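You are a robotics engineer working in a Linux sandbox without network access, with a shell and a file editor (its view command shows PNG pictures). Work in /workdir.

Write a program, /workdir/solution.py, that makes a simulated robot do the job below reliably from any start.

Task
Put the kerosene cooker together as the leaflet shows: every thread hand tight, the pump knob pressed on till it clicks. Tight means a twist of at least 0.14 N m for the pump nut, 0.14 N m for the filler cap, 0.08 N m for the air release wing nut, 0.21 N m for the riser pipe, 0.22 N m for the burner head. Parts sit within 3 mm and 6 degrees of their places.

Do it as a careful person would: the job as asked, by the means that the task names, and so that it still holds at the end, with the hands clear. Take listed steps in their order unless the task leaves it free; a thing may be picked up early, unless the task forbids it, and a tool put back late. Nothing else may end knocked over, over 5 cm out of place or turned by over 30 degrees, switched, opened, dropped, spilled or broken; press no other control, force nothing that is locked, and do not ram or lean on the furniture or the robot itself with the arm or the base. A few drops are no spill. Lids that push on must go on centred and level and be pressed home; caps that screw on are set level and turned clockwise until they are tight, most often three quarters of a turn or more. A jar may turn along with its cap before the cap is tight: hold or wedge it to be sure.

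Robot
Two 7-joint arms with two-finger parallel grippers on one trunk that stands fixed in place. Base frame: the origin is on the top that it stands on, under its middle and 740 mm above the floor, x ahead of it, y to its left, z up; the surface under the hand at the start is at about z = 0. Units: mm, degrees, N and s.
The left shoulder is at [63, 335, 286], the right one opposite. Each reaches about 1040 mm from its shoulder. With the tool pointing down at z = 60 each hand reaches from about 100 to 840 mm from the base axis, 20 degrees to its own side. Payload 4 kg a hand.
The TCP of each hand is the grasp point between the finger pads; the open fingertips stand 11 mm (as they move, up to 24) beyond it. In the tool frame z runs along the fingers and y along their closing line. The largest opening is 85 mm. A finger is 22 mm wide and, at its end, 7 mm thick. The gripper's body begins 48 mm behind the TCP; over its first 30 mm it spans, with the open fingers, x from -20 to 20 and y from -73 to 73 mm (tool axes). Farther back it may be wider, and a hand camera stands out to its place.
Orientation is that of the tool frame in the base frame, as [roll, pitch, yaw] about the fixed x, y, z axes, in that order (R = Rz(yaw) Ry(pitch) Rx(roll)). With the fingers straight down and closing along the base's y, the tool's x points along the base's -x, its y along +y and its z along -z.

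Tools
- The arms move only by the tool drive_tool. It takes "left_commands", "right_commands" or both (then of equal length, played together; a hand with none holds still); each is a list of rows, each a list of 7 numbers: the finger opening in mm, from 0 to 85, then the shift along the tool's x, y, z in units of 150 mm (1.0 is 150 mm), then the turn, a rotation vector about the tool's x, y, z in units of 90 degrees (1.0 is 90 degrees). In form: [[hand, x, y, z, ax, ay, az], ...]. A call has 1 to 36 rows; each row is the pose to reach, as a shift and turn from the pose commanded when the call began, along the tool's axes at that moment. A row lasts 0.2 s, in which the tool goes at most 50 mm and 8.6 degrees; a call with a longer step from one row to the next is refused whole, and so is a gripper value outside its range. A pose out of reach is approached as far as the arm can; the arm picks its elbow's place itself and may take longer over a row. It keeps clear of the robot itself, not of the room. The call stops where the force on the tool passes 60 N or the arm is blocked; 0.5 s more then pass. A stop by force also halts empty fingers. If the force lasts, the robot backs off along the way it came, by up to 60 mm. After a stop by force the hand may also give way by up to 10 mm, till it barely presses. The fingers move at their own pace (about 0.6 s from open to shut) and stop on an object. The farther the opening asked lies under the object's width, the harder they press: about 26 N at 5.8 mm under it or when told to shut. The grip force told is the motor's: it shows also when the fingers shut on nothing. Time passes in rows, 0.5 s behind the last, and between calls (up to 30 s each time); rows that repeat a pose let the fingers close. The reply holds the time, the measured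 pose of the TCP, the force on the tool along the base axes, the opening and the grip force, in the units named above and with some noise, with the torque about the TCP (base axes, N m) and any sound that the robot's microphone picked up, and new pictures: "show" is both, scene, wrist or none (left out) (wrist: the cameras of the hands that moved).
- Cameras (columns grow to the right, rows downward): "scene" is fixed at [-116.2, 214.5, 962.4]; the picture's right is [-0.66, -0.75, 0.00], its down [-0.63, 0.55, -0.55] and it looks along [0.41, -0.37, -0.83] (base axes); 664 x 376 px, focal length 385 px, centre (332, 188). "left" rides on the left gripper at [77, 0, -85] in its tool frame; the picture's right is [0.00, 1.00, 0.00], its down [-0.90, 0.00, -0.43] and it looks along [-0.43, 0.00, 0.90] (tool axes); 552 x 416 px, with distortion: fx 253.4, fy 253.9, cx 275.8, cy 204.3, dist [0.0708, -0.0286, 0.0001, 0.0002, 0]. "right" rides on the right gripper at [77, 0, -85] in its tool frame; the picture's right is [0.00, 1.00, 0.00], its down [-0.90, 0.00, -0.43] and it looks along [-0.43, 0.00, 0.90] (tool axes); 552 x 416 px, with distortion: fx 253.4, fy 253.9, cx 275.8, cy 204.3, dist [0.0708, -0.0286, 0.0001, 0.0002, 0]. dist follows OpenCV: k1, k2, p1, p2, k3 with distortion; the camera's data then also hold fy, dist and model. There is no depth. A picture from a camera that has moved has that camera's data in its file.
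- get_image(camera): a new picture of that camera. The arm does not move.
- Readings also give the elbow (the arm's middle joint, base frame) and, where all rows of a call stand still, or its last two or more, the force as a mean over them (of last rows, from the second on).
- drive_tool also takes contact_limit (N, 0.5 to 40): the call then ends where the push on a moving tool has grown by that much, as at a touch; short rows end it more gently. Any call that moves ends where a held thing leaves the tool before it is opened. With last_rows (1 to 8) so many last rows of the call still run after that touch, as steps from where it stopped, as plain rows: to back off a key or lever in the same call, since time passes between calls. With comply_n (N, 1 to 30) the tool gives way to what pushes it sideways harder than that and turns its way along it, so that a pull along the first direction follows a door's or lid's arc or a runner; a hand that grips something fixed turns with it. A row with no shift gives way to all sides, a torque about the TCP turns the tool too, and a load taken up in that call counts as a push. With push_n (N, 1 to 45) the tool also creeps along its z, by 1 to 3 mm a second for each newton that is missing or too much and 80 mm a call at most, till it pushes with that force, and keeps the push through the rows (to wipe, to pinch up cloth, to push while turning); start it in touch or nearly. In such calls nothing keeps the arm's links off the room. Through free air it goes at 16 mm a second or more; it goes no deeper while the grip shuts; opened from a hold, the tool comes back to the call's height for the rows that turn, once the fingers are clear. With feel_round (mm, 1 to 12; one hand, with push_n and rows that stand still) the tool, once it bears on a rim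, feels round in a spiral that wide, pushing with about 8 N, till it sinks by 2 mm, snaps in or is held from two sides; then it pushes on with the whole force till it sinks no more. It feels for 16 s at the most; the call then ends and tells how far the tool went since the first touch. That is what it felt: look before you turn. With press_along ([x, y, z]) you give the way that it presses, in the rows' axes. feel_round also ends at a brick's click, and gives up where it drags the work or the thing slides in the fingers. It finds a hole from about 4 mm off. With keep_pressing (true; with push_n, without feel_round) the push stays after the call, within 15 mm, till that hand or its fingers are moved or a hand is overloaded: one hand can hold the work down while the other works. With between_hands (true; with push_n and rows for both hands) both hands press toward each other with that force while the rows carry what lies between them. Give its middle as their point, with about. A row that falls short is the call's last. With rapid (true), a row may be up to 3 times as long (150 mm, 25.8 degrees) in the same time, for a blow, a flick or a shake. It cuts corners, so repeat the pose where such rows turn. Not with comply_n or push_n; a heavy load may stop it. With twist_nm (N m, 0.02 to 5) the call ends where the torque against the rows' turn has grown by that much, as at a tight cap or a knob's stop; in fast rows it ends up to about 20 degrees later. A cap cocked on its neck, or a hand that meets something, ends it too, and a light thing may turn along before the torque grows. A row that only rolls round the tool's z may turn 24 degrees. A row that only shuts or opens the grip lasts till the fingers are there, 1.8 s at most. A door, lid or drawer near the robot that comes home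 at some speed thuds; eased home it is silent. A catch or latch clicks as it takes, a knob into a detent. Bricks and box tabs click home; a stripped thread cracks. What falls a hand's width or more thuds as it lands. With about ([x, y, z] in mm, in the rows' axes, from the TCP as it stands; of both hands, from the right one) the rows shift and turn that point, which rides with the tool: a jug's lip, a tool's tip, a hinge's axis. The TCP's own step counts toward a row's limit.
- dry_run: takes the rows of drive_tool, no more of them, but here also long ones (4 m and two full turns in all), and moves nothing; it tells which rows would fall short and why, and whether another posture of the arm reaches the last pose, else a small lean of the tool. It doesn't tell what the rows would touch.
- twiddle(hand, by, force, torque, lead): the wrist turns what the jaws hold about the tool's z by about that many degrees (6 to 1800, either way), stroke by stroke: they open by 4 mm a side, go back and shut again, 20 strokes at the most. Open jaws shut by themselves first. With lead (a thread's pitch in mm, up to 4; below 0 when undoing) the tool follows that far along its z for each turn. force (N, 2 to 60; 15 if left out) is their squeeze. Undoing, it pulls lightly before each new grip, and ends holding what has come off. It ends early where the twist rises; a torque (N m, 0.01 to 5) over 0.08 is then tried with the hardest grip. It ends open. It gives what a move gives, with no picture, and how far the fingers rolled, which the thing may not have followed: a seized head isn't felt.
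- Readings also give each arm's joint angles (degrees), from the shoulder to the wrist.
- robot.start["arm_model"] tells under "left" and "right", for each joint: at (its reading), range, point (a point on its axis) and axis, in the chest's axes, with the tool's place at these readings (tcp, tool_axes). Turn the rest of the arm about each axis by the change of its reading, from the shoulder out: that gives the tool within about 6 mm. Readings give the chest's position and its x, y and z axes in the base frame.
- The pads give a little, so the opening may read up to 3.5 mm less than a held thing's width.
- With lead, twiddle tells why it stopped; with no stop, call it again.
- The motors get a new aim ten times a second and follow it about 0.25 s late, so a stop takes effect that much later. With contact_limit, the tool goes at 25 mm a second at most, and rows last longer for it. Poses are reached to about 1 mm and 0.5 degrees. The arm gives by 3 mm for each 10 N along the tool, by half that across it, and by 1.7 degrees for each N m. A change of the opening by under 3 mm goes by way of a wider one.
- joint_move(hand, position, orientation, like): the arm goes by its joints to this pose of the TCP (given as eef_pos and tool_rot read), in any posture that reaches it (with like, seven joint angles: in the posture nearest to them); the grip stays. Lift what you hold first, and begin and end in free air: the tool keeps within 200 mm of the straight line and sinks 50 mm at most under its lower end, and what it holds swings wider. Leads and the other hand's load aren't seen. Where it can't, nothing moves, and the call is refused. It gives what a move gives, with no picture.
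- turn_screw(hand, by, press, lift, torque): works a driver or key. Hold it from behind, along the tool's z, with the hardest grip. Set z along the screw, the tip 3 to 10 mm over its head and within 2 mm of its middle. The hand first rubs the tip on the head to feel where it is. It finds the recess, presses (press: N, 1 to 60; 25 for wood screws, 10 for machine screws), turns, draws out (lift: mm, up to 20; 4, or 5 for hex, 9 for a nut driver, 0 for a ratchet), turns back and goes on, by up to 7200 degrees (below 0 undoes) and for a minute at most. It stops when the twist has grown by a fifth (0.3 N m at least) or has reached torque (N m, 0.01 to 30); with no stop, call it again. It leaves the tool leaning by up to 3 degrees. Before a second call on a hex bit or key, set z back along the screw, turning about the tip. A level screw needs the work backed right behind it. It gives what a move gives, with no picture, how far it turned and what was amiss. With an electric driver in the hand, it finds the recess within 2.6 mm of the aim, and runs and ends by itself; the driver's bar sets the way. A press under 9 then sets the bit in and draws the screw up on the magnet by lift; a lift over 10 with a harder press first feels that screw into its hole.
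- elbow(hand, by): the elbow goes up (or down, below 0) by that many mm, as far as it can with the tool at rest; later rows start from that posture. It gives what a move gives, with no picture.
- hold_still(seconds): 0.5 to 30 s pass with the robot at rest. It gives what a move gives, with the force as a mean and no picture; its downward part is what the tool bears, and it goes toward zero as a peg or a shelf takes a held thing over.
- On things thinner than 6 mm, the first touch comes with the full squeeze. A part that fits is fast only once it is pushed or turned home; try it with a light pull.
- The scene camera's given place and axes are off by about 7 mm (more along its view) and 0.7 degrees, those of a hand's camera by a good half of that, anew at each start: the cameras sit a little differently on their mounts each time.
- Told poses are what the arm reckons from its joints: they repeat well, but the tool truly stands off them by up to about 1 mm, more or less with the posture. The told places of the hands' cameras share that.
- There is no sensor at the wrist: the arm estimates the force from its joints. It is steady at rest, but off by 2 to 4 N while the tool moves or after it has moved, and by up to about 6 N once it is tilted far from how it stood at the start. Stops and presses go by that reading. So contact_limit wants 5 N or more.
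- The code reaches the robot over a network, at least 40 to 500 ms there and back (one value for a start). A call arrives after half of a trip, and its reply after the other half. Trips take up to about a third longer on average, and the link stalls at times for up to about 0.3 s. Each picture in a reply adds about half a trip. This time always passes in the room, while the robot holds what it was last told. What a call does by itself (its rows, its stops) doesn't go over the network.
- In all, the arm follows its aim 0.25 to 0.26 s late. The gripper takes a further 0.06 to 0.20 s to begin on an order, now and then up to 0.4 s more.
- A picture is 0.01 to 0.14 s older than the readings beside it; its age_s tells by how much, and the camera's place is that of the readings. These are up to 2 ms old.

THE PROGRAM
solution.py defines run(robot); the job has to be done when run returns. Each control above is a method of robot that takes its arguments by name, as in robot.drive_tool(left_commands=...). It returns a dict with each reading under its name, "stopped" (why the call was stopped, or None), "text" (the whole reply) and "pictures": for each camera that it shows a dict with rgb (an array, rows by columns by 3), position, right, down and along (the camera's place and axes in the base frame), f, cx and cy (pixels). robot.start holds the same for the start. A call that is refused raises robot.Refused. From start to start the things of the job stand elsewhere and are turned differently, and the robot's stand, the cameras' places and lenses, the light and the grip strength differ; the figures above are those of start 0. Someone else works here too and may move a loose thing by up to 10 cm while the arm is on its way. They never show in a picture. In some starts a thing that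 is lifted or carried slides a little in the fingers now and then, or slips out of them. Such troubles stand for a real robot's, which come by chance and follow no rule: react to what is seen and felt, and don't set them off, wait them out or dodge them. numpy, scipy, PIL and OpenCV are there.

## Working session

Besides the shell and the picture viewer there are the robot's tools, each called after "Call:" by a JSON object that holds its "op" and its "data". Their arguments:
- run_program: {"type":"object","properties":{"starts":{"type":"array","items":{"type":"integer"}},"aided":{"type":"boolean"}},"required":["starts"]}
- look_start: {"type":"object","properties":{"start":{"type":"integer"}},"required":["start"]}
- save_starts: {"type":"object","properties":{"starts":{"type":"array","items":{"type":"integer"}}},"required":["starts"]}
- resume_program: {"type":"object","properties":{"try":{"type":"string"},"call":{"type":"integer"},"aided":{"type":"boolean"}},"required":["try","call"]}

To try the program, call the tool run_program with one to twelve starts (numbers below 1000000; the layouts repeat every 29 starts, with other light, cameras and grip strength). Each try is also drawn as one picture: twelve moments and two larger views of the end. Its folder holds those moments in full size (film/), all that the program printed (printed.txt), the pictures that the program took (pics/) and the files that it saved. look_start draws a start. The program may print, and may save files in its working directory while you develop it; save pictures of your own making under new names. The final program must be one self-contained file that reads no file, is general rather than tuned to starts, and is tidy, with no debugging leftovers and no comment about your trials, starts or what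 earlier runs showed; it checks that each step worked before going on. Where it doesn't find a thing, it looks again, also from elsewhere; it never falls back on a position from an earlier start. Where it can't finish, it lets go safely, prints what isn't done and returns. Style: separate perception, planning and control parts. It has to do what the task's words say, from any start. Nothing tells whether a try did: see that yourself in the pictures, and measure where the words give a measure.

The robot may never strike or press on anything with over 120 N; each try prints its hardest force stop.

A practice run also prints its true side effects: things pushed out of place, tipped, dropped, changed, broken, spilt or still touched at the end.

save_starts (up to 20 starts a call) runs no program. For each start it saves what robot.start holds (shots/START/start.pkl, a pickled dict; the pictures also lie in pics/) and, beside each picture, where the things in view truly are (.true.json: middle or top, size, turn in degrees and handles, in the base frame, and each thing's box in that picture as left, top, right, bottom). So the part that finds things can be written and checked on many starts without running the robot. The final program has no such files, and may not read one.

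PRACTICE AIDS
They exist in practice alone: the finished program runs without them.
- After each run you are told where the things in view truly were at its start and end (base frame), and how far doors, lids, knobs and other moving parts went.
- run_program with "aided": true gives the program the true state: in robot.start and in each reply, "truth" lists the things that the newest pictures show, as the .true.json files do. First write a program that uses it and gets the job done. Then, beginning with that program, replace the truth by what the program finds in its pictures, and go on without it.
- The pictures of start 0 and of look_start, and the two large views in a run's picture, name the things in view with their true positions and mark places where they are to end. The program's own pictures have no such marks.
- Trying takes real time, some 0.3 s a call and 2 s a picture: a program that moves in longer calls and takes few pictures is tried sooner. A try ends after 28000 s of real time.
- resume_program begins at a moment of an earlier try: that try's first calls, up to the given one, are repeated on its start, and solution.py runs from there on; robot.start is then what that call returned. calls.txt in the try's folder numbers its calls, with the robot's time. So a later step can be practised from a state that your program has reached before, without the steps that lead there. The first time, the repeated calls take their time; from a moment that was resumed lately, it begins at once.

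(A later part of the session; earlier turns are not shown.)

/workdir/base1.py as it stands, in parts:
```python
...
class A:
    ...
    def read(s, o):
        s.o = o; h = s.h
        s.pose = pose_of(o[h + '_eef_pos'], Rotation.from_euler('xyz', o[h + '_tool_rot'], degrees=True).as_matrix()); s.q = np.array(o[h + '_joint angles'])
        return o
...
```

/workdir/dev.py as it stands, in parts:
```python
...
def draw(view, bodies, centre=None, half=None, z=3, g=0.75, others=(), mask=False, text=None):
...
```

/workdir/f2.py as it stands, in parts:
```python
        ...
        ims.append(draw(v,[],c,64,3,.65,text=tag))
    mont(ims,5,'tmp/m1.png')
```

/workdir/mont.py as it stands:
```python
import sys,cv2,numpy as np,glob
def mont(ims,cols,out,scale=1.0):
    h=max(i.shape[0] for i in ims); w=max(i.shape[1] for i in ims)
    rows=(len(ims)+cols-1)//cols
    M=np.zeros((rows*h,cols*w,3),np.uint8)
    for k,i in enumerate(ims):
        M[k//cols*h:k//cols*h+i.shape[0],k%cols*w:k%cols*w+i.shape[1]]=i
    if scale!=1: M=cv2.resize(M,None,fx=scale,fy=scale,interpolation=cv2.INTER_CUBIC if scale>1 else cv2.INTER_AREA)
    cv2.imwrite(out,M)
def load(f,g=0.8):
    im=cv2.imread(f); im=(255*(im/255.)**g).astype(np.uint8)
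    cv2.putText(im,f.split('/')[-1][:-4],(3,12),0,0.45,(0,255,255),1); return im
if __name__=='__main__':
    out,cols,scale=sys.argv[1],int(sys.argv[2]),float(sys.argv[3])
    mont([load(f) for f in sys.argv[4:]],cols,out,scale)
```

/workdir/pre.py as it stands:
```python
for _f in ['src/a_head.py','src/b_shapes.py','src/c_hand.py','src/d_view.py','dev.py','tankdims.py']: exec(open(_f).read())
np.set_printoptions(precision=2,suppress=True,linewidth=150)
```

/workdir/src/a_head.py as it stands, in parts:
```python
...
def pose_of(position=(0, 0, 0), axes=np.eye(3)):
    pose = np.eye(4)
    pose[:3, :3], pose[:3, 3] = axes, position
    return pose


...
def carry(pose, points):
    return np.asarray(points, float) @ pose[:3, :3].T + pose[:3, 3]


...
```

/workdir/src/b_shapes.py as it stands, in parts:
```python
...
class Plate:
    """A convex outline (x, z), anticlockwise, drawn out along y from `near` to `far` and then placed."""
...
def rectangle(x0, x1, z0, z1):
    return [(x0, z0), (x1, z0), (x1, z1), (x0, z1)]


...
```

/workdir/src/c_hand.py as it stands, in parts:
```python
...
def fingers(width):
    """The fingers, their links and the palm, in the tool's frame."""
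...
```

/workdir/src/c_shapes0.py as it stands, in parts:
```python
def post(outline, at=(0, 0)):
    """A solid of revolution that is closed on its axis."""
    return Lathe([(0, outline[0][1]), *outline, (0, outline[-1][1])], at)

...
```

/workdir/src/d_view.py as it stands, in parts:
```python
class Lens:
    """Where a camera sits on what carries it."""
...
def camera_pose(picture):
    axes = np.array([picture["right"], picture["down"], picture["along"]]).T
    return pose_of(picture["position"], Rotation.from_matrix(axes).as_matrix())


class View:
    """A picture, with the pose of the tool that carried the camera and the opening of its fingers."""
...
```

```bash
cd /workdir; cat e10.py; cat tab.py; ls runs; ls shots/0 shots/0/pics; cat shots/0/pics/*scene*.true.json | head -c 2500
```

```text
def tpose(t):
    return shift(*t['centre'][:2], t['foot_top_z'][0]) @ turn(Z, t['yaw'])
def high(a, g):
    g = g.copy()
    while a.linkage.solve(g) is None and g[2, 3] > 150: g[2, 3] -= 10
    return g
def run(robot):
    try: job(robot)
    finally: pickle.dump(SHOTS, open('shots.pkl', 'wb'))
def job(robot):
    arms = {h: Arm(robot, h, robot.start) for h in ('left', 'right')}
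    known = {t['name']: t for t in robot.start['truth']}
    tank = tpose(known['cooker tank'])
    park = {}
    for h, a in arms.items():
        sg = 1 if h == 'left' else -1
        park[h] = hand_at(a.linkage.shoulder * [1,1,0] + 350 * bearing(25 * sg) + [0,0,330], 25 * sg)
        a.swing(park[h])
    for h, a in arms.items():
        az = heading(tank[:3, 3] - a.linkage.shoulder)
        a.swing(hand_at([*tank[:2, 3], 300], az + 135))
        g = hand_at([*tank[:2, 3], 165], az + 135)
        a.glide(g)
        vs = [a.look('cal')]
        for w in (85, 45, 12):
            a.opening = w; a.step([0, 0, 0, 0, 0, 90], rest=1); vs.append(a.look('cal'))
            for t in a.truth: known[t['name']] = t
        f = calibrate_on_pads(vs[1:]); log('pads', f)
        for v in vs: v.mask_fingers()
        T = lambda v: tank @ shift(v[0], v[1], v[9]) @ turn(Z, v[2])
        f = fit_edges(lambda v: [(w, TANK, remounted(w, nudge(v[3:9]), T(v)), ()) for w in vs], np.zeros(10), [1,1,1,3,3,3,.6,.6,.6,.01], (6,5,4,3,2,1.5,1,.8,.8))
        a.lens.mount = a.lens.mount @ nudge(f.values[3:9]); tank = T(f.values); log('tank', f.values)
        a.opening = 85; a.step([0, 0, -135, 0, 0, 0]); a.swing(park[h])
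    L, R = arms['left'], arms['right']
    placed = []
    def locate(a, key, cam, guess=None):
        for attempt in range(3):
            P = tpose(known[NAMES[key]]) if guess is None else guess
            top = known[NAMES[key]]['foot_top_z'][1]
            a.swing(high(a, hand_at([*P[:2, 3], max(300, top + 100)], cam)))
            g = hand_at([*(P[:2, 3] - 40 * bearing(cam)[:2]), top + 70], cam)
            if a.linkage.solve(g) is None: g = hand_at([*P[:2, 3], top + 70], cam)
            a.glide(g); vs = [a.look(key).mask_fingers()]
            g = hand_at([*P[:2, 3], top + 40], cam); a.glide(g); vs.append(a.look(key).mask_fingers())
            ts = [t for t in a.truth if t['name'] == NAMES[key]]
            if ts:
                t = min(ts, key=lambda t: flat_distance(t['centre'], P[:, 3])); known[NAMES[key]] = t
                if flat_distance(t['centre'], P[:, 3]) > 3: log('MOVED'); a.step([0, 0, -100, 0, 0, 0]); guess = None; continue
            T = lambda v: shift(*v[:3]) @ P @ turn(Z, v[3])
            f = fit_edges(lambda v: [(w, SH[key], T(v), ()) for w in vs], np.zeros(4), [2, 2, .3, 2 if key in ('wing', 'pan') else .01])
            log('locate', key, f.values, round(f.support, 2)); return T(f.values)
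    def pick(a, key, tipz, width, cam=None, guess=None, at=np.eye(4), gap=16):
        P = tpose(known[NAMES[key]]) if guess is None else guess
        az = heading(P[:3, 3] - a.linkage.shoulder)
        cam = az if cam is None else cam
        a.opening = min(85, width + gap)
        P = locate(a, key, cam, guess)
        g = hand_at(carry(P @ at, [0, 0, tipz + fingertip(width)]), cam)
        a.glide(g @ shift(z=-12)); a.glide(g, contact_limit=8)
        a.grip(0); a.say('shut', g)
        held = inverse(a.pose) @ P
        held[1, 3] = 0 if at is not None and np.allclose(at, np.eye(4)) else held[1, 3]
        a.step([0, 0, -60, 0, 0, 0], pace=15); v = a.look(key + ' held').mask_fingers()
        f = fit_edges(lambda x: [(v, SH[key], v.tool @ held @ nudge(x), ())], np.zeros(6), [1.5, 1.5, 1, 1, 1, .01])
        log('in hand', held[:3, 3], f.values, round(f.support, 2))
        a.glide(high(a, shift(z=(430 if key == 'leg' else 330) - a.pose[2, 3]) @ a.pose))
        return held
    def hover(a, key, held, seat, above, turn_in=0, cam=None):
        nonlocal tank
        p = carry(tank, seat)
        cam = heading(p - a.linkage.shoulder) + turn_in if cam is None else cam
        def goal(dz):
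            g = hand_at(carry(tank, seat) + [0, 0, dz], cam); g[:3, 3] -= g[:3, :3] @ held[:3, 3]; return g
        g = goal(0); g[2, 3] = max(330, g[2, 3] + 130 if key == 'leg' else 0); a.swing(high(a, g))
        a.glide(goal(above + 25)); v = a.look(key + ' hover').mask_fingers()
        T = lambda v: tank @ shift(*v[:3]) @ turn(Z, v[3])
        f = fit_edges(lambda x: [(v, TANK, T(x), [(SH[key], v.tool @ held)] + [(s, tank @ q) for s, q in placed])], np.zeros(4), [1.5, 1.5, .5, 1])
        tank = T(f.values); log('tank', f.values)
        f = fit_edges(lambda x: [(v, SH[key], v.tool @ held @ nudge(x), ())], np.zeros(6), [1.5, 1.5, 1, 1, 1, .01])
        log('in hand', held[:3, 3], f.values, round(f.support, 2))
        a.glide(goal(above))
        a.look(key + ' low')
    def base_z(a, held): return (a.pose @ held)[2, 3]
    def lower(a, held, dist, limit=6):
        a.step([0, 0, dist, 0, 0, 0], pace=2, contact_limit=limit); a.say('lowered'); log('   part z', base_z(a, held))
    def leave(a, key, width, seat):
        a.grip(min(85, width + 12)); a.step([0, 0, -50, 0, 0, 0]); a.look(key + ' left')
        log('TRUTH', [(t['centre'], t['foot_top_z'], t['yaw'], t['tilt']) for t in a.truth if t['name'] in (NAMES[key], 'cooker tank')], 'seat', carry(tank, seat))
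        a.step([0, 0, a.pose[2, 3] - max(330, a.pose[2, 3] + 10), 0, 0, 0]); placed.append((SH[key], shift(*seat)))
    def screw(a, key, held, torque):
        for k in range(4):
            a.note(robot.twiddle(hand=a.side, by=720, force=20, torque=torque, lead=1.5)); a.say('twiddle'); log(a.reply['text'][:700]); a.opening = a.width
            a.look(key + ' screwed'); log('TRUTH', [t for t in a.truth if t['name'] in (NAMES[key], 'cooker tank')])
            if a.reply['stopped']: break

    def arm_for(key):
        t = known[NAMES[key]]
        order = sorted(arms.values(), key=lambda a: flat_distance(t['centre'], a.linkage.shoulder))
        for a in order:
            if all(a.linkage.solve(hand_at([*t['centre'][:2], z], heading(np.array(t['centre']) - a.linkage.shoulder))) is not None for z in (t['foot_top_z'][1] + 10, 250)):
                for b in arms.values():
                    if b is not a and flat_distance(b.pose[:, 3], park[b.side][:, 3]) > 20: b.swing(park[b.side])
                return a
    def tr(a, n):
        a.look(n + ' turning'); return [(t['yaw'], t['foot_top_z'][0], t['tilt']) for N in (NAMES[n], 'cooker tank') for t in a.truth if t['name'] == N]
    def creep(a, n, count, deg):
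        out = []
        for k in range(count):
            a.drive([[0, 0, 0, 0, 0, deg]] * 2); ts = [a.torque[2]]; heard = a.reply.get('heard', '')
            if k % 2: t = tr(a, n); out.append(f"{heading(a.pose[:3, 0]):.0f}:{ts[0]},{a.torque[2]} {heard} {t[0][0] if t else ''}/{t[-1][0] if t else ''}")
            else: out.append(f'{ts[0]} {heard}')
        log(n, ' | '.join(out)); a.say('crept')
    def strokes(a, n, sweep, pitch, gap, count, twist=0.12):
        base = a.aim.copy(); total = 0
        for k in range(count):
            a.step([0, 0, pitch * sweep / 360, 0, 0, sweep], twist_nm=twist)
            done = (heading(base[:3, 0]) - heading(a.pose[:3, 0]) + 10) % 360 - 10; total += done
            if k == 0 or a.reply['stopped']: log(n, 'stroke', k, round(total), a.pose[:3, 3], a.width, a.force, a.torque[2], a.reply.get('heard', ''), (a.reply['stopped'] or '')[:50])
            if a.reply['stopped']: break
            a.grip(gap); a.step([0, 0, 0, 0, 0, -sweep - 4]); a.step([0, 0, 0, 0, 0, 4]); a.grip(0)
        log(tr(a, n))

    a = arm_for('washer'); held = pick(a, 'washer', -2, 24.8, cam=0)
    hover(a, 'washer', held, (0, 0, 85.4), 14); lower(a, held, 16); leave(a, 'washer', 24.8, (0, 0, 85.4))
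    a = arm_for('riser'); held = pick(a, 'riser', 4, 27.5)
    hover(a, 'riser', held, (0, 0, 93.7), 4, turn_in=90); lower(a, held, 14)
    strokes(a, 'riser', 180, 1.25, 34, 16); creep(a, 'riser', 12, 3); leave(a, 'riser', 27.5, (0, 0, 88.4))
    a = arm_for('dish'); held = pick(a, 'dish', 2, 52)
    hover(a, 'dish', held, (0, 0, 152), 5); lower(a, held, 22); leave(a, 'dish', 52, (0, 0, 139.4))
    a = arm_for('head'); held = pick(a, 'head', 32, 50)
    hover(a, 'head', held, (0, 0, 152), 5, turn_in=90); lower(a, held, 20)
    strokes(a, 'head', 180, 1.25, 57, 16); creep(a, 'head', 12, 3); leave(a, 'head', 50, (0, 0, 141.4))
    a = arm_for('inner'); held = pick(a, 'inner', 9, 27)
    hover(a, 'inner', held, (0, 0, 194), 5); lower(a, held, 25); leave(a, 'inner', 27, (0, 0, 180))
    a = arm_for('outer'); held = pick(a, 'outer', 12, 42)
    hover(a, 'outer', held, (0, 0, 203), 5); lower(a, held, 35); leave(a, 'outer', 42, (0, 0, 180))
    R.swing(park['right']); a = L
    legs = [t for t in robot.start['truth'] if t['name'] == 'cooker leg']
    az0 = heading(tank[:3, 3] - a.linkage.shoulder)
    for k, t in zip(sorted(range(4), key=lambda k: -flat_distance(carry(tank, 97 * bearing(45 + 90 * k)), a.linkage.shoulder)), legs):
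        known['cooker leg'] = t; az = heading(np.array(t['centre']) - a.linkage.shoulder)
        held = pick(a, 'leg', 155, 12, cam=az + wrapped(t['yaw'] - az, 180), gap=14)
        seat = 97 * bearing(45 + 90 * k) + [0, 0, 75]
        hover(a, 'leg', held, seat, 5); lower(a, held, 70); leave(a, 'leg', 12, seat - [0, 0, 55])
        a.glide(high(a, shift(z=80) @ a.aim))
    t = known['pan support']; az = heading(np.array(t['centre']) - a.linkage.shoulder); cam = az + wrapped(t['yaw'] - az, 90)
    at = turn(Z, cam - t['yaw']) @ shift(x=-56)
    held = pick(a, 'pan', 8, 4, cam=cam, at=at); a.note(robot.hold_still(seconds=2)); a.say('weight')
    a.glide(high(a, shift(z=70) @ a.aim))
    ty = heading(tank[:3, 0])
    hover(a, 'pan', held, (0, 0, 222), 12, cam=az0 + wrapped(ty - az0, 90)); lower(a, held, 32); leave(a, 'pan', 4, (0, 0, 205))
import json,pickle,collections
import numpy as np
D=collections.defaultdict(list)
for i in range(29):
    th={}
    for c in ['scene','left','right']:
        for t in json.load(open(f'shots/{i}/pics/000_{c}.true.json'))['things']:
            th[(t['name'],tuple(t['centre']))]=t
    for (n,c),t in th.items(): D[n].append((i,t))
for n,l in D.items():
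    print('==',n,len(l))
    if n=='cooker leg':
        l=l[::4]
    print(' | '.join(f"{i}:{int(t['centre'][0])},{int(t['centre'][1])},{int(t['centre'][2])} y{int(t['yaw'])}"+(f" T{t['tilt']}" if t['tilt'] else '') for i,t in l))
    print(set(tuple(t['size']) for i,t in l), set(k for i,t in l for k in t))
for i in range(29):
    s=pickle.load(open(f'shots/{i}/start.pkl','rb'))
    print(i,s['left_eef_pos'],s['left_tool_rot'][2],s['right_eef_pos'],s['right_tool_rot'][2],s['chest position'],[round(v) for v in s['arm_model']['right']['point'][0]],[round(v) for v in s['arm_model']['left']['point'][0]])
003_start17
004_start17
005_start17
006_start20
007_start12
007_start14
007_start4
007_start9
008_start20
009_start14
010_start14
011_start14
012_start14
013_start4
shots/0:
pics
start.pkl

shots/0/pics:
000_left.json
000_left.png
000_left.true.json
000_right.json
000_right.png
000_right.true.json
000_scene.json
000_scene.png
000_scene.true.json
{"time_s": 0.0, "things": [{"name": "cooker tank", "centre": [322.0, -141.0, 57.0], "size": [170.0, 170.0, 113.0], "yaw": -102.0, "tilt": 0, "foot_top_z": [0.0, 113.0], "box": [288, 166, 363, 242]}, {"name": "pump plunger", "centre": [196.0, 39.0, 46.0], "size": [15.0, 15.0, 80.0], "yaw": -82.0, "tilt": 0, "foot_top_z": [6.0, 86.0], "box": [301, 268, 307, 279]}, {"name": "fibre washer", "centre": [219.0, -337.0, 18.0], "size": [25.0, 24.0, 3.0], "yaw": -90.0, "tilt": 0, "foot_top_z": [16.0, 19.0], "box": [394, 188, 402, 195]}, {"name": "priming dish", "centre": [482.0, -529.0, 14.0], "size": [52.0, 52.0, 13.0], "yaw": -163.0, "tilt": 21, "foot_top_z": [-3.0, 32.0], "box": [372, 106, 387, 118]}, {"name": "inner burner cap", "centre": [130.0, -153.0, 11.0], "size": [27.0, 27.0, 21.0], "yaw": 62.0, "tilt": 0, "foot_top_z": [0.0, 21.0],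 "box": [370, 246, 381, 258]}, {"name": "outer burner cap", "centre": [218.0, -611.0, 15.0], "size": [42.0, 42.0, 29.0], "yaw": 0.0, "tilt": 0, "foot_top_z": [0.0, 29.0], "box": [449, 137, 464, 152]}, {"name": "cooker leg", "centre": [166.0, 245.0, 106.0], "size": [12.0, 12.0, 199.0], "yaw": -82.0, "tilt": 0, "foot_top_z": [6.0, 205.0], "box": [225, 323, 246, 346]}, {"name": "cooker leg", "centre": [174.0, 193.0, 106.0], "size": [12.0, 12.0, 199.0], "yaw": -82.0, "tilt": 0, "foot_top_z": [6.0, 205.0], "box": [244, 303, 262, 328]}, {"name": "cooker leg", "centre": [181.0, 142.0, 106.0], "size": [12.0, 12.0, 199.0], "yaw": -82.0, "tilt": 0, "foot_top_z": [6.0, 205.0], "box": [263, 283, 278, 310]}, {"name": "cooker leg", "centre": [189.0, 90.0, 106.0], "size": [12.0, 12.0, 199.0], "yaw": -82.0, "tilt": 0, "foot_top_z": [6.0, 205.0], "box": [280, 265, 292, 294]}, {"name": "pan support", "centre": [403.0, 151.0, 11.0], "size": [210.0, 210.0, 22.0], "yaw": -82.0, "tilt": 0, "foot_top_z": [0.0, 22.0], "box": [189, 217, 265, 292]}, {"name": "pump nut", "centre": [353.0, -491.0, 16.0], "size": [32.0, 32.0, 15.0], "yaw": 174.0, "tilt": 0, "foot_top_z": [8.0, 23.0], "box": [395, 134, 405, 144]}, {"name": "pump knob", "centre": [311.0, -314.0, 21.0], "size": [26.0, 26.0, 25.0], "yaw": 160.0, "tilt": 0, "foot_top_z": [8.0, 33.0], "box": [366, 171, 375, 180]}, {"name": "filler cap", "centre": [455.0, -302.0, 17.0], "size": [35.0, 35.0, 17.0], "yaw": 71.0, "tilt": 0, "foot_top_z": [8.0, 25.0], "box": [330, 146, 341, 157]}, {"name": "air release wing nut", "centre": [235.0, -490.0, 22.0], "size": [26.0, 13.0, 28.0], "yaw": -37.0, "tilt": 0, "fo
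```

View /workdir/start0/pics/000_scene.png

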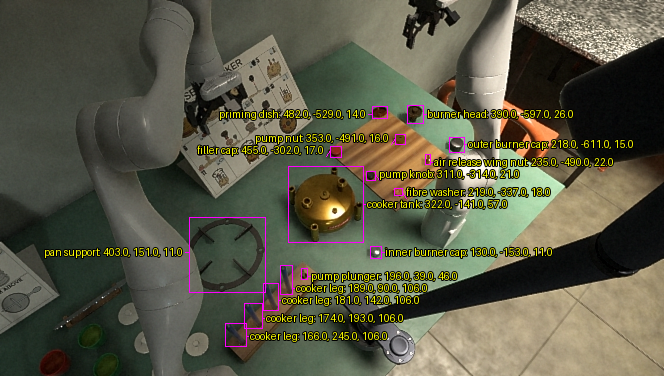

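```bash
cd /workdir; python - <<'E'
from mont import *
ims=[]
for k in range(0,12):
    im=cv2.imread(f'shots/{k}/pics/000_scene.png'); cv2.putText(im,str(k),(3,20),0,0.8,(0,255,255),2); ims.append(im)
mont(ims,3,'tmp/m1.png',0.8)
E
python tab.py | head -c 14000
```

```text
== cooker tank 29
0:322,-141,57 y-102 | 1:348,-130,57 y8 | 2:343,-280,57 y-90 | 3:151,-162,57 y-11 | 4:404,20,57 y166 | 5:362,-261,57 y1 | 6:278,-135,57 y158 | 7:380,-275,57 y85 | 8:273,-93,57 y128 | 9:414,-119,57 y-87 | 10:327,-436,57 y176 | 11:369,-264,57 y-75 | 12:354,-50,57 y-109 | 13:243,-154,57 y48 | 14:390,-60,57 y66 | 15:399,-119,57 y-105 | 16:318,-112,57 y4 | 17:321,0,57 y-90 | 18:276,-455,57 y-32 | 19:419,-35,57 y36 | 20:398,37,57 y16 | 21:479,94,57 y166 | 22:363,-228,57 y-174 | 23:404,-16,57 y-44 | 24:338,153,57 y172 | 25:356,-442,57 y77 | 26:300,-151,57 y6 | 27:375,-93,57 y-96 | 28:388,-308,57 y-127
{(170.0, 170.0, 113.0)} {'size', 'yaw', 'centre', 'foot_top_z', 'box', 'tilt', 'name'}
== pump plunger 17
0:196,39,46 y-82 | 2:112,-67,46 y-111 | 5:182,-149,46 y-94 | 6:167,23,46 y-93 | 9:137,14,46 y-80 | 12:199,119,46 y-99 | 13:202,40,46 y-80 | 14:202,78,46 y-83 | 15:154,-62,46 y-91 | 17:251,184,46 y-91 | 18:176,-259,46 y-90 | 19:176,47,46 y-94 | 21:587,243,46 y-174 | 22:140,-158,46 y-111 | 25:169,-303,46 y-86 | 27:161,-2,46 y-97 | 28:215,-197,46 y-65
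{(15.0, 15.0, 80.0)} {'size', 'yaw', 'centre', 'foot_top_z', 'box', 'tilt', 'name'}
== fibre washer 28
0:219,-337,18 y-90 | 1:219,-337,18 y-90 | 2:210,-430,18 y-90 | 3:219,-337,18 y-90 | 4:219,-237,18 y-90 | 5:219,-437,18 y-90 | 6:219,-337,18 y-90 | 7:169,-487,18 y-90 | 8:219,-287,18 y-90 | 9:219,-337,18 y-90 | 10:169,-587,18 y-90 | 11:219,-437,18 y-90 | 12:219,-237,18 y-90 | 13:219,-337,18 y-90 | 14:219,-287,18 y-90 | 15:173,-364,18 y-86 | 16:207,-280,18 y-90 | 18:216,-642,18 y-90 | 19:219,-237,18 y-90 | 20:219,-137,18 y-90 | 21:313,131,18 y180 | 22:219,-437,18 y-90 | 23:196,-235,18 y-87 | 24:219,-37,18 y-90 | 25:258,-684,18 y-90 | 26:240,-332,18 y-86 | 27:196,-326,18 y-90 | 28:219,-537,18 y-90
{(25.0, 24.0, 3.0)} {'size', 'yaw', 'centre', 'foot_top_z', 'box', 'tilt', 'name'}
== priming dish 28
0:482,-529,14 y-163 T21 | 1:421,-297,15 y-158 | 2:551,-555,7 y-53 | 3:235,-394,15 y-4 | 4:308,-156,7 y43 | 5:207,-316,7 y50 | 6:450,-178,7 y-26 | 7:-15,-627,7 y176 | 8:439,-290,15 y-55 | 10:182,-416,7 y145 | 11:532,-450,7 y-71 | 12:497,-234,11 y59 T12 | 13:431,-428,15 y87 | 14:395,-262,15 y-166 | 15:147,-456,15 y-2 | 16:381,-457,15 y-162 | 17:482,-436,7 y177 | 18:300,-898,7 y107 | 19:452,-197,15 y89 | 20:379,-308,15 y-29 | 21:186,109,15 y13 | 22:187,-254,7 y145 | 23:189,-46,7 y-91 | 24:257,-138,15 y-177 | 25:501,-787,15 y-177 | 26:305,-316,15 y110 | 27:185,-533,15 y17 | 28:174,-332,7 y128
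{(52.0, 52.0, 13.0)} {'size', 'yaw', 'centre', 'foot_top_z', 'box', 'tilt', 'name'}
== inner burner cap 29
0:130,-153,11 y62 | 1:278,-386,19 y-179 | 2:274,-450,19 y-104 | 3:277,-581,13 y1 T90 | 4:370,-392,19 y36 | 5:509,-638,11 y-28 | 6:518,-223,11 y86 | 7:106,-575,13 y-98 T90 | 8:338,-450,19 y-34 | 9:543,-597,11 y136 | 10:88,-578,11 y-71 | 11:290,-730,11 y14 | 12:457,-385,19 y-51 | 13:534,-588,11 y106 | 14:236,-191,11 y133 | 15:306,-551,19 y-9 | 16:160,-293,16 y-92 T27 | 17:196,-153,13 y83 T90 | 18:430,-706,19 y-29 | 19:548,-223,11 y-39 | 20:82,-75,11 y-95 | 21:278,215,11 y93 | 22:199,-647,19 y39 | 23:436,-231,19 y10 | 24:508,48,11 y76 | 25:430,-775,19 y84 | 26:368,-513,19 y36 | 27:478,-529,14 y86 T90 | 28:482,-464,11 y-147
{(27.0, 27.0, 21.0)} {'size', 'yaw', 'centre', 'foot_top_z', 'box', 'tilt', 'name'}
== outer burner cap 27
0:218,-611,15 y0 | 1:315,-624,15 y178 | 2:150,-428,18 y-116 T12 | 3:390,-509,23 y119 | 4:343,-538,15 y162 | 5:215,-509,23 y-155 | 6:542,-308,15 y-174 | 7:46,-454,15 y-142 | 8:430,-586,15 y-97 | 9:579,-313,15 y176 | 10:255,-777,23 y133 | 11:148,-284,15 y42 | 12:284,-249,23 y-19 | 13:456,-110,15 y-174 | 14:522,-475,15 y24 | 16:303,-522,19 y-36 T12 | 17:101,64,15 y42 | 18:286,-678,23 y41 | 19:373,-522,15 y64 | 20:290,-424,15 y-101 | 21:481,-68,15 y6 | 22:504,-287,15 y112 | 23:532,-424,15 y41 | 24:70,-104,15 y-130 | 25:49,-640,15 y34 | 26:548,-141,15 y18 | 27:168,-157,15 y154
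{(42.0, 42.0, 29.0)} {'size', 'yaw', 'centre', 'foot_top_z', 'box', 'tilt', 'name'}
== cooker leg 116
0:166,245,106 y-82 | 1:129,178,106 y-74 | 2:186,127,106 y-111 | 3:120,203,106 y-80 | 4:195,326,106 y-89 | 5:197,59,106 y-94 | 6:180,230,106 y-93 | 7:110,84,106 y-93 | 8:187,297,106 y-93 | 9:100,219,106 y-80 | 10:125,-33,106 y-99 | 11:104,67,106 y-86 | 12:232,324,106 y-99 | 13:165,245,106 y-80 | 14:178,285,106 y-83 | 15:157,146,106 y-91 | 16:167,237,106 y-99 | 17:256,392,106 y-91 | 18:177,-51,106 y-90 | 19:192,254,106 y-94 | 20:199,404,106 y-80 | 21:794,264,106 y-174 | 22:214,36,106 y-111 | 23:201,311,106 y-95 | 24:163,526,106 y-74 | 25:153,-95,106 y-86 | 26:176,247,106 y-97 | 27:185,205,106 y-97 | 28:126,-10,106 y-65
{(12.0, 12.0, 199.0)} {'size', 'yaw', 'centre', 'foot_top_z', 'box', 'tilt', 'name'}
== pan support 29
0:403,151,11 y-82 | 1:393,141,11 y-172 | 2:375,24,11 y91 | 3:417,-20,11 y169 | 4:385,268,11 y-93 | 5:412,-32,11 y76 | 6:435,141,11 y-171 | 7:397,-1,11 y95 | 8:371,190,11 y-110 | 9:344,164,11 y98 | 10:354,-164,11 y38 | 11:409,36,11 y-118 | 12:418,212,11 y92 | 13:422,149,11 y-70 | 14:408,204,11 y12 | 15:342,143,11 y23 | 16:431,192,11 y-87 | 17:425,253,11 y-8 | 18:390,-180,11 y-176 | 19:437,229,11 y-93 | 20:428,315,11 y103 | 21:751,-2,11 y-83 | 22:408,27,11 y-176 | 23:377,244,11 y92 | 24:448,421,11 y-82 | 25:406,-148,11 y18 | 26:429,140,11 y-101 | 27:412,150,11 y-100 | 28:405,-52,11 y-85
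{(210.0, 210.0, 22.0)} {'size', 'yaw', 'centre', 'foot_top_z', 'box', 'tilt', 'name'}
== pump nut 29
0:353,-491,16 y174 | 1:201,-573,12 y38 T17 | 2:265,-570,16 y-24 | 3:433,-610,8 y153 | 4:141,-528,8 y131 | 5:56,-417,8 y136 | 6:238,-630,8 y-102 | 7:397,-420,8 y5 | 8:168,-418,12 y-91 T18 | 9:272,-204,8 y141 | 10:61,-716,8 y-179 | 11:220,-251,8 y158 | 12:264,-317,16 y-16 | 13:305,-625,8 y117 | 14:150,-67,8 y18 | 15:243,-556,16 y176 | 16:515,-557,8 y-100 | 17:375,-303,16 y131 | 18:429,-838,16 y-23 | 19:217,-97,8 y-79 | 20:441,-186,16 y-28 | 21:107,-33,16 y-16 | 22:205,-333,8 y-4 | 23:298,-427,16 y77 | 24:313,-337,8 y140 | 25:488,-644,16 y-28 | 26:311,-446,16 y-44 | 27:512,-518,8 y0 | 28:382,-522,16 y-58
{(32.0, 32.0, 15.0)} {'size', 'yaw', 'centre', 'foot_top_z', 'box', 'tilt', 'name'}
== pump knob 29
0:311,-314,21 y160 | 1:435,-623,13 y108 | 2:367,-422,21 y-67 | 3:320,-240,13 y-47 | 4:393,-511,13 y-37 T180 | 5:444,-445,21 y-100 | 6:403,-612,13 y58 | 7:309,-669,21 y144 | 8:365,-307,21 y30 | 9:380,-609,13 y-164 | 10:81,-630,13 y-16 | 11:108,-633,13 y53 | 12:160,-125,13 y152 | 13:304,-337,21 y131 | 14:413,-582,13 y50 | 15:514,-499,13 y-133 | 16:535,-352,13 y-17 | 17:172,-287,13 y52 | 18:125,-587,13 y-84 | 19:124,-237,13 y-164 | 20:377,-426,13 y-27 | 21:239,316,13 y12 | 22:314,-569,21 y63 | 23:452,-495,13 y-175 | 24:205,-334,13 y-13 T180 | 25:277,-590,13 y-109 | 26:260,-634,13 y-152 | 27:363,-598,13 y145 | 28:206,-497,21 y172
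{(26.0, 26.0, 25.0)} {'size', 'yaw', 'centre', 'foot_top_z', 'box', 'tilt', 'name'}
== filler cap 27
0:455,-302,17 y71 | 1:81,-174,9 y-109 | 2:409,-714,9 y10 | 3:476,-212,9 y-23 | 5:353,-461,17 y10 | 6:125,-413,9 y179 | 7:358,-648,17 y-178 | 8:113,-202,9 y167 | 9:170,-273,9 y-178 | 10:66,-422,9 y83 | 11:128,-407,9 y135 | 12:366,-386,17 y-109 | 13:450,-224,9 y-130 | 14:210,-32,9 y163 | 15:425,-351,17 y-88 | 16:433,-323,17 y81 | 17:475,-144,17 y119 | 18:116,-495,9 y-130 | 19:359,-248,17 y25 | 20:478,-112,17 y-4 | 21:235,-86,17 y12 | 22:474,-428,17 y-47 | 23:192,-432,17 y49 | 24:200,83,9 y151 | 25:420,-641,17 y-39 | 27:247,-345,17 y125 | 28:459,-569,17 y-142
{(35.0, 35.0, 17.0)} {'size', 'yaw', 'centre', 'foot_top_z', 'box', 'tilt', 'name'}
== air release wing nut 26
0:235,-490,22 y-37 | 2:392,-593,22 y2 | 3:265,-622,14 y99 | 4:233,-107,14 y25 | 5:579,-569,14 y-46 | 6:157,-570,14 y89 | 7:316,-502,22 y66 | 8:441,-443,22 y-10 | 9:226,-191,14 y-92 | 10:296,-853,14 y-13 | 11:137,-503,14 y-151 | 12:368,-431,22 y179 | 13:13,-252,14 y-11 | 14:325,-422,22 y87 | 15:234,-51,14 y-124 | 16:537,-284,14 y-71 | 17:446,-298,22 y51 | 18:465,-538,14 y-111 | 20:221,-19,14 y-18 | 21:137,27,22 y-38 | 23:183,-303,22 y50 | 24:452,-228,22 y-124 | 25:294,-759,22 y-45 | 26:269,-587,14 y-50 | 27:549,-268,14 y-127 | 28:329,-773,14 y-174
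{(26.0, 13.0, 28.0)} {'size', 'yaw', 'centre', 'foot_top_z', 'box', 'tilt', 'name'}
== burner head 18
0:390,-597,26 y-139 | 1:540,-303,26 y114 | 3:502,-333,26 y133 | 4:354,-310,34 y40 | 7:386,-794,26 y-64 | 8:559,-398,26 y38 | 9:504,-311,20 y-86 T70 | 10:368,-807,34 y-135 | 11:383,-551,34 y-58 | 15:519,-306,26 y-32 | 16:582,-459,26 y-126 | 19:285,-394,34 y49 | 20:467,-260,34 y-84 | 22:632,-622,26 y3 | 23:629,-360,26 y-43 | 24:510,-100,20 y102 T71 | 26:418,-398,34 y41 | 28:474,-776,26 y-160
{(50.0, 50.0, 52.0)} {'size', 'yaw', 'centre', 'foot_top_z', 'box', 'tilt', 'name'}
== riser pipe 28
1:524,-484,32 y-114 | 2:369,-717,12 y-164 T94 | 3:319,-476,40 y172 | 4:416,-139,32 y147 | 5:83,-681,32 y131 | 6:382,-539,40 y100 | 7:258,-780,32 y129 | 8:344,-535,32 y-101 | 9:361,-537,40 y24 | 10:290,-577,40 y-147 | 11:216,-605,40 y-4 | 12:610,-281,32 y-32 | 13:262,-612,12 y-34 T94 | 14:64,-214,32 y47 | 15:417,-472,40 y90 | 16:287,-244,40 y-18 | 17:484,-373,40 y-149 | 18:450,-396,32 y-13 | 19:214,-306,40 y-149 | 20:213,-412,32 y-160 | 21:299,68,40 y65 | 22:559,-450,32 y26 | 23:290,-554,32 y12 | 24:373,-192,40 y116 | 25:504,-401,32 y-54 | 26:476,-205,32 y158 | 27:375,-495,40 y-66 | 28:136,-694,32 y-27
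{(28.0, 27.0, 63.0)} {'size', 'yaw', 'centre', 'foot_top_z', 'box', 'tilt', 'name'}
== parts board 1
1:330,-425,8 y-90
{(270.0, 300.0, 16.0)} {'size', 'yaw', 'centre', 'foot_top_z', 'box', 'tilt', 'name'}
== cooker leaflet 3
4:695,40,133 y-82 | 17:712,30,133 y-89 | 26:704,-63,133 y-87
{(420.0, 193.0, 265.0)} {'size', 'yaw', 'centre', 'foot_top_z', 'box', 'tilt', 'name'}
0 [543.1, -13.7, 291.0] -179.9 [440.0, -614.6, 287.1] -180.0 [0.1, -0.0, 285.9] [60, -330, -128] [60, 330, -128]
1 [453.5, -74.6, 350.1] 180.0 [439.3, -508.8, 285.6] -179.9 [0.1, -0.0, 285.8] [60, -330, -128] [60, 330, -128]
2 [368.8, -71.9, 332.5] 180.0 [354.0, -517.6, 341.9] -180.0 [0.1, 0.2, 285.9] [60, -330, -128] [60, 330, -128]
3 [457.8, -43.7, 383.4] -180.0 [379.7, -541.7, 344.4] 180.0 [0.3, -0.0, 285.7] [60, -330, -128] [60, 330, -128]
4 [446.2, 110.7, 316.2] 180.0 [417.2, -192.2, 346.2] 180.0 [-0.1, -0.1, 285.8] [60, -330, -128] [60, 330, -128]
5 [369.6, -70.2, 376.9] 180.0 [394.8, -526.0, 338.5] -179.9 [-0.0, -0.0, 285.9] [60, -330, -128] [60, 330, -128]
6 [460.4, -4.3, 383.3] -179.9 [476.5, -554.4, 297.2] 180.0 [0.1, -0.1, 285.9] [60, -330, -128] [60, 330, -128]
7 [454.6, -68.0, 384.0] 180.0 [168.3, -662.5, 333.3] 179.9 [0.0, -0.0, 285.7] [60, -330, -128] [60, 330, -128]
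8 [543.6, 14.2, 282.1] 180.0 [509.4, -530.9, 301.4] -180.0 [0.1, 0.0, 285.8] [60, -330, -128] [60, 330, -128]
9 [539.5, -63.6, 284.4] 179.9 [388.8, -513.2, 349.8] -180.0 [0.0, -0.1, 285.7] [60, -330, -128] [60, 330, -128]
10 [459.8, -0.8, 383.7] -180.0 [64.9, -801.8, 286.3] -180.0 [0.1, 0.0, 286.0] [60, -330, -128] [60, 330, -128]
11 [456.2, -50.9, 383.3] 179.7 [66.7, -680.1, 375.0] 180.0 [0.0, -0.1, 285.7] [60, -330, -128] [60, 330, -128]
12 [434.5, 149.7, 281.2] 179.8 [488.4, -240.0, 282.0] 179.8 [0.1, -0.0, 285.9] [60, -330, -128] [60, 330, -128]
13 [543.6, -4.7, 288.4] -180.0 [357.2, -528.0, 344.1] 179.9 [-0.1, -0.0, 285.7] [60, -330, -128] [60, 330, -128]
14 [542.7, -23.9, 307.8] -180.0 [482.5, -447.2, 332.1] -179.9 [0.0, 0.1, 285.8] [60, -330, -128] [60, 330, -128]
15 [459.8, -2.2, 367.0] -180.0 [447.1, -580.7, 331.6] 179.9 [0.1, 0.1, 285.8] [60, -330, -128] [60, 330, -128]
16 [456.6, -52.6, 370.6] 180.0 [335.6, -314.0, 371.0] -180.0 [-0.0, -0.0, 285.9] [60, -330, -128] [60, 330, -128]
17 [446.6, 107.9, 314.5] 179.9 [455.3, -296.9, 342.6] 179.9 [0.0, -0.2, 285.9] [60, -330, -128] [60, 330, -128]
18 [539.1, -70.2, 304.7] -180.0 [61.9, -676.6, 360.4] -180.0 [-0.0, 0.1, 285.7] [60, -330, -128] [60, 330, -128]
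19 [537.0, 85.5, 323.8] 180.0 [465.8, -278.8, 349.3] -180.0 [0.1, -0.0, 285.9] [60, -330, -128] [60, 330, -128]
20 [442.9, 122.2, 307.1] -180.0 [452.9, -300.7, 306.6] 179.9 [-0.0, -0.1, 285.8] [60, -330, -128] [60, 330, -128]
21 [395.4, 441.9, 331.6] -179.9 [372.9, -48.7, 318.9] -180.0 [-0.0, 0.1, 285.8] [60, -330, -128] [60, 330, -128]
22 [538.4, -73.4, 291.6] -180.0 [372.3, -556.4, 325.1] -180.0 [0.0, 0.2, 285.7] [60, -330, -128] [60, 330, -128]
23 [542.1, 38.7, 314.1] 180.0 [487.3, -495.1, 331.3] -180.0 [-0.2, -0.0, 285.6] [60, -330, -128] [60, 330, -128]
24 [441.1, 317.5, 380.9] -180.0 [374.2, -42.0, 314.4] 179.9 [0.0, 0.1, 285.8] [60, -330, -128] [60, 330, -128]
25 [451.4, -89.2, 312.4] -180.0 [168.6, -662.6, 377.3] -180.0 [0.0, 0.1, 285.7] [60, -330, -128] [60, 330, -128]
26 [539.3, -67.2, 309.9] 180.0 [431.1, -541.9, 350.9] -180.0 [-0.0, -0.0, 285.7] [60, -330, -128] [60, 330, -128]
27 [543.1, -19.2, 313.4] -180.0 [346.9, -522.1, 376.3] 180.0 [0.1, -0.0, 285.9] [60, -330, -128] [60, 330, -128]
28 [457.2, -48.5, 383.7] 180.0 [410.0, -512.3, 367.0] 180.0 [0.1, 0.1, 285.6] [60, -330, -128] [60, 330, -128]
```

View /workdir/tmp/m1.png

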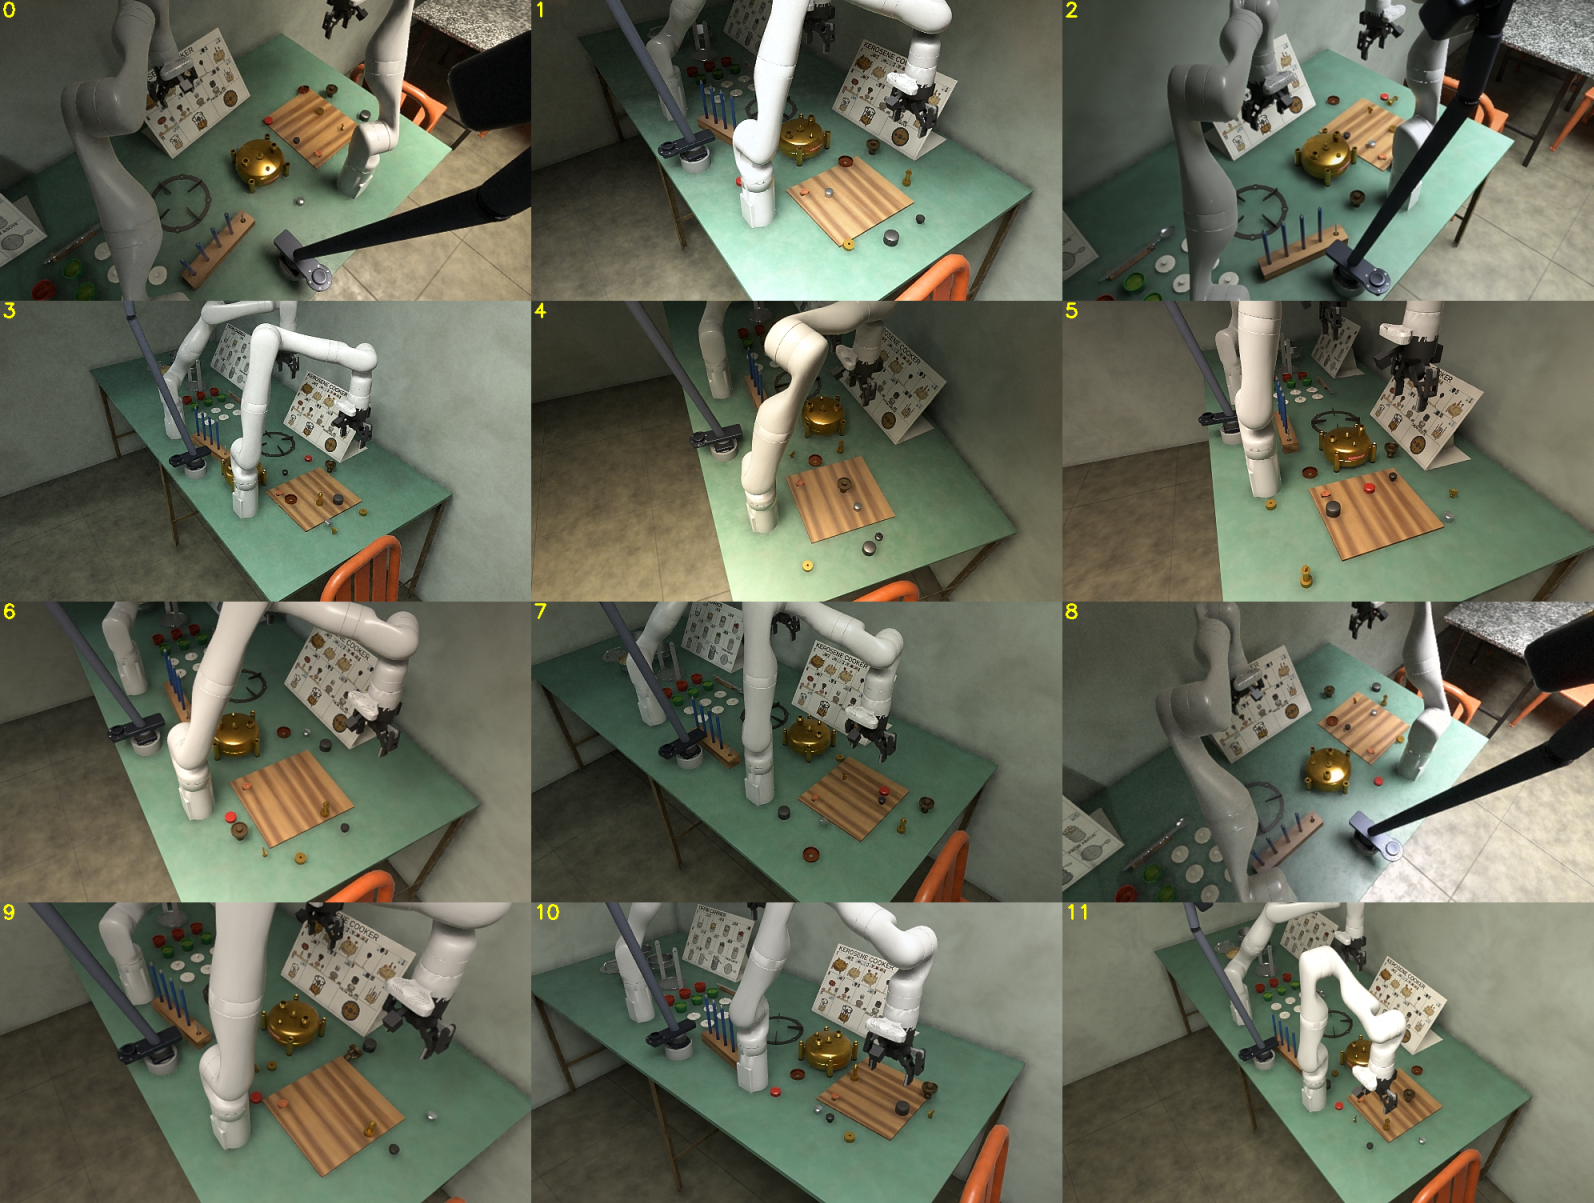

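```bash
cd /workdir; python - <<'E'
from mont import *
import pickle
ims=[]
for k in (21,18,24):
    for c in ('scene','left','right'):
        im=cv2.imread(f'shots/{k}/pics/000_{c}.png'); cv2.putText(im,f'{k} {c}',(3,20),0,0.8,(0,255,255),2); ims.append(im)
mont(ims,3,'tmp/m1.png',0.85)
s=pickle.load(open('shots/0/start.pkl','rb'))
print(s['arm_model']['right']['range'], s.keys())
E
grep -h -E "stroke|crept" runs/013_start4/log.txt | cut -c1-200 | head -20
```

```text
[[-175.0, 175.0], [-126.0, 126.0], [-175.0, 175.0], [2.0, 145.0], [-175.0, 175.0], [-117.0, 117.0], [-175.0, 175.0]] dict_keys(['stopped', 'text', 'time_s', 'left_eef_pos', 'left_tool_rot', 'left_ft_force', 'left_wrist_torque', 'left_width', 'left_gripper_force', 'left_joint angles', 'left_elbow', 'right_eef_pos', 'right_tool_rot', 'right_ft_force', 'right_wrist_torque', 'right_width', 'right_gripper_force', 'right_joint angles', 'right_elbow', 'chest position', 'chest axes', 'pictures', 'arm_model'])
riser stroke 0 30 [403.3  18.9 120.8] 26.7 [0.5 0.1 1.5] 0.0  stopped in row 6 (right hand): the torque grew by 
crept 151.8 r [403.2  18.9 120.6] hd 70  w 26.7 37.0 F [0.1 0.  1.4] [0.1  0.13 0.06] [ 54  36  13  94 -10  52  33]  
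head stroke 0 180 [404.3  18.5 207.5] 49.1 [ 0.5  0.2 -0.5] -0.04  
head stroke 1 353 [403.1  19.5 207.5] 48.9 [-1.   0.   0.5] -0.02  stopped in row 23 (right hand): the torque grew by
crept 245.2 r [403.4  19.7 207.3] hd -74  w 48.9 36.5 F [ 0.6 -0.6  1.5] [ 0.05  0.13 -0.1 ] [  21   36  -42   85   25   69 -140]  
```

View /workdir/tmp/m1.png

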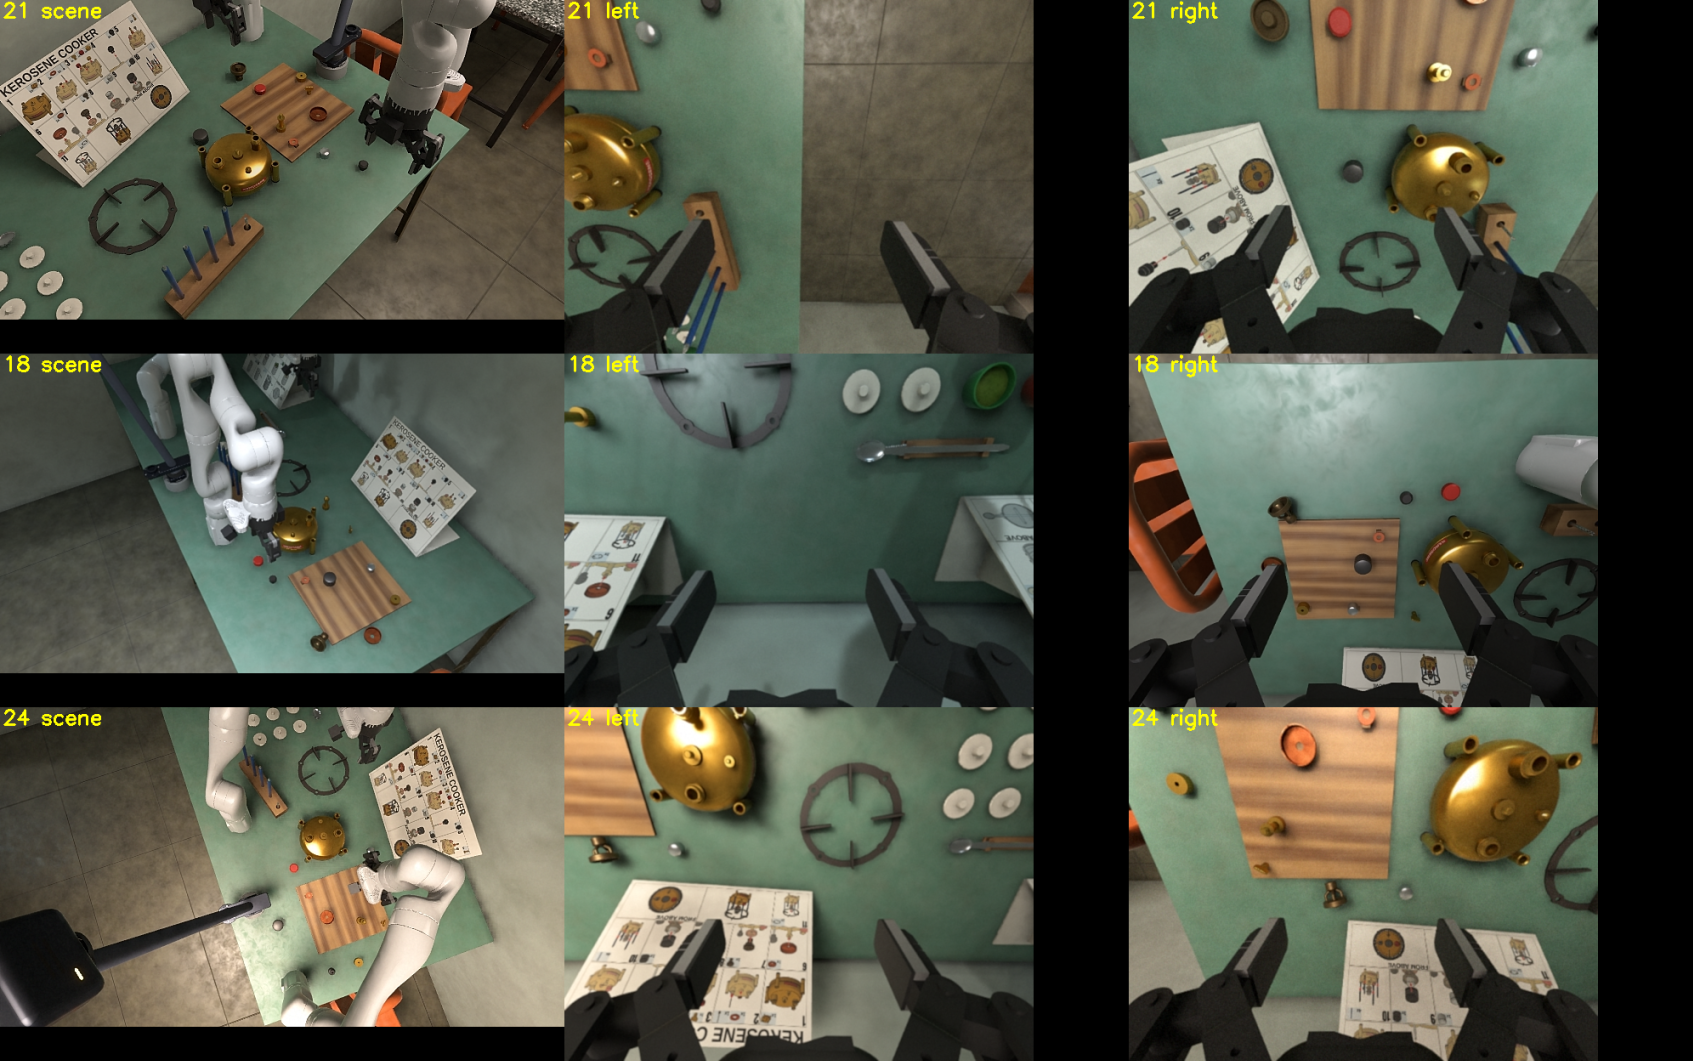

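```bash
cd /workdir; cat > g1.py <<'E'
exec(open('pre.py').read()); exec(open('src/c_shapes0.py').read()); exec(open('src/f_kin.py').read())
BODY=[post([(43,-310),(43,-135),(39,-135),(39,-78)]), Plate(rectangle(64,92,-112,-83),-46,46), Plate(rectangle(35,70,-140,-110),-25,25)]
ims=[]
for k,h in ((5,'right'),(9,'right'),(6,'right'),(21,'left'),(24,'right'),(2,'left'),(4,'right'),(10,'right')):
    s=pickle.load(open(f'shots/{k}/start.pkl','rb')); p=s['pictures']['scene']
    v=View(p,Lens(camera_pose(p)))
    T=pose_of(s[h+'_eef_pos'],Rotation.from_euler('xyz',s[h+'_tool_rot'],degrees=True).as_matrix())
    ims.append(draw(v,[(BODY+fingers(85),T)],carry(T,[0,0,-100]),95,2,0.7,text=str(k)))
mont(ims,4,'tmp/m1.png')
E
python g1.py
```

```text
(no output)
```

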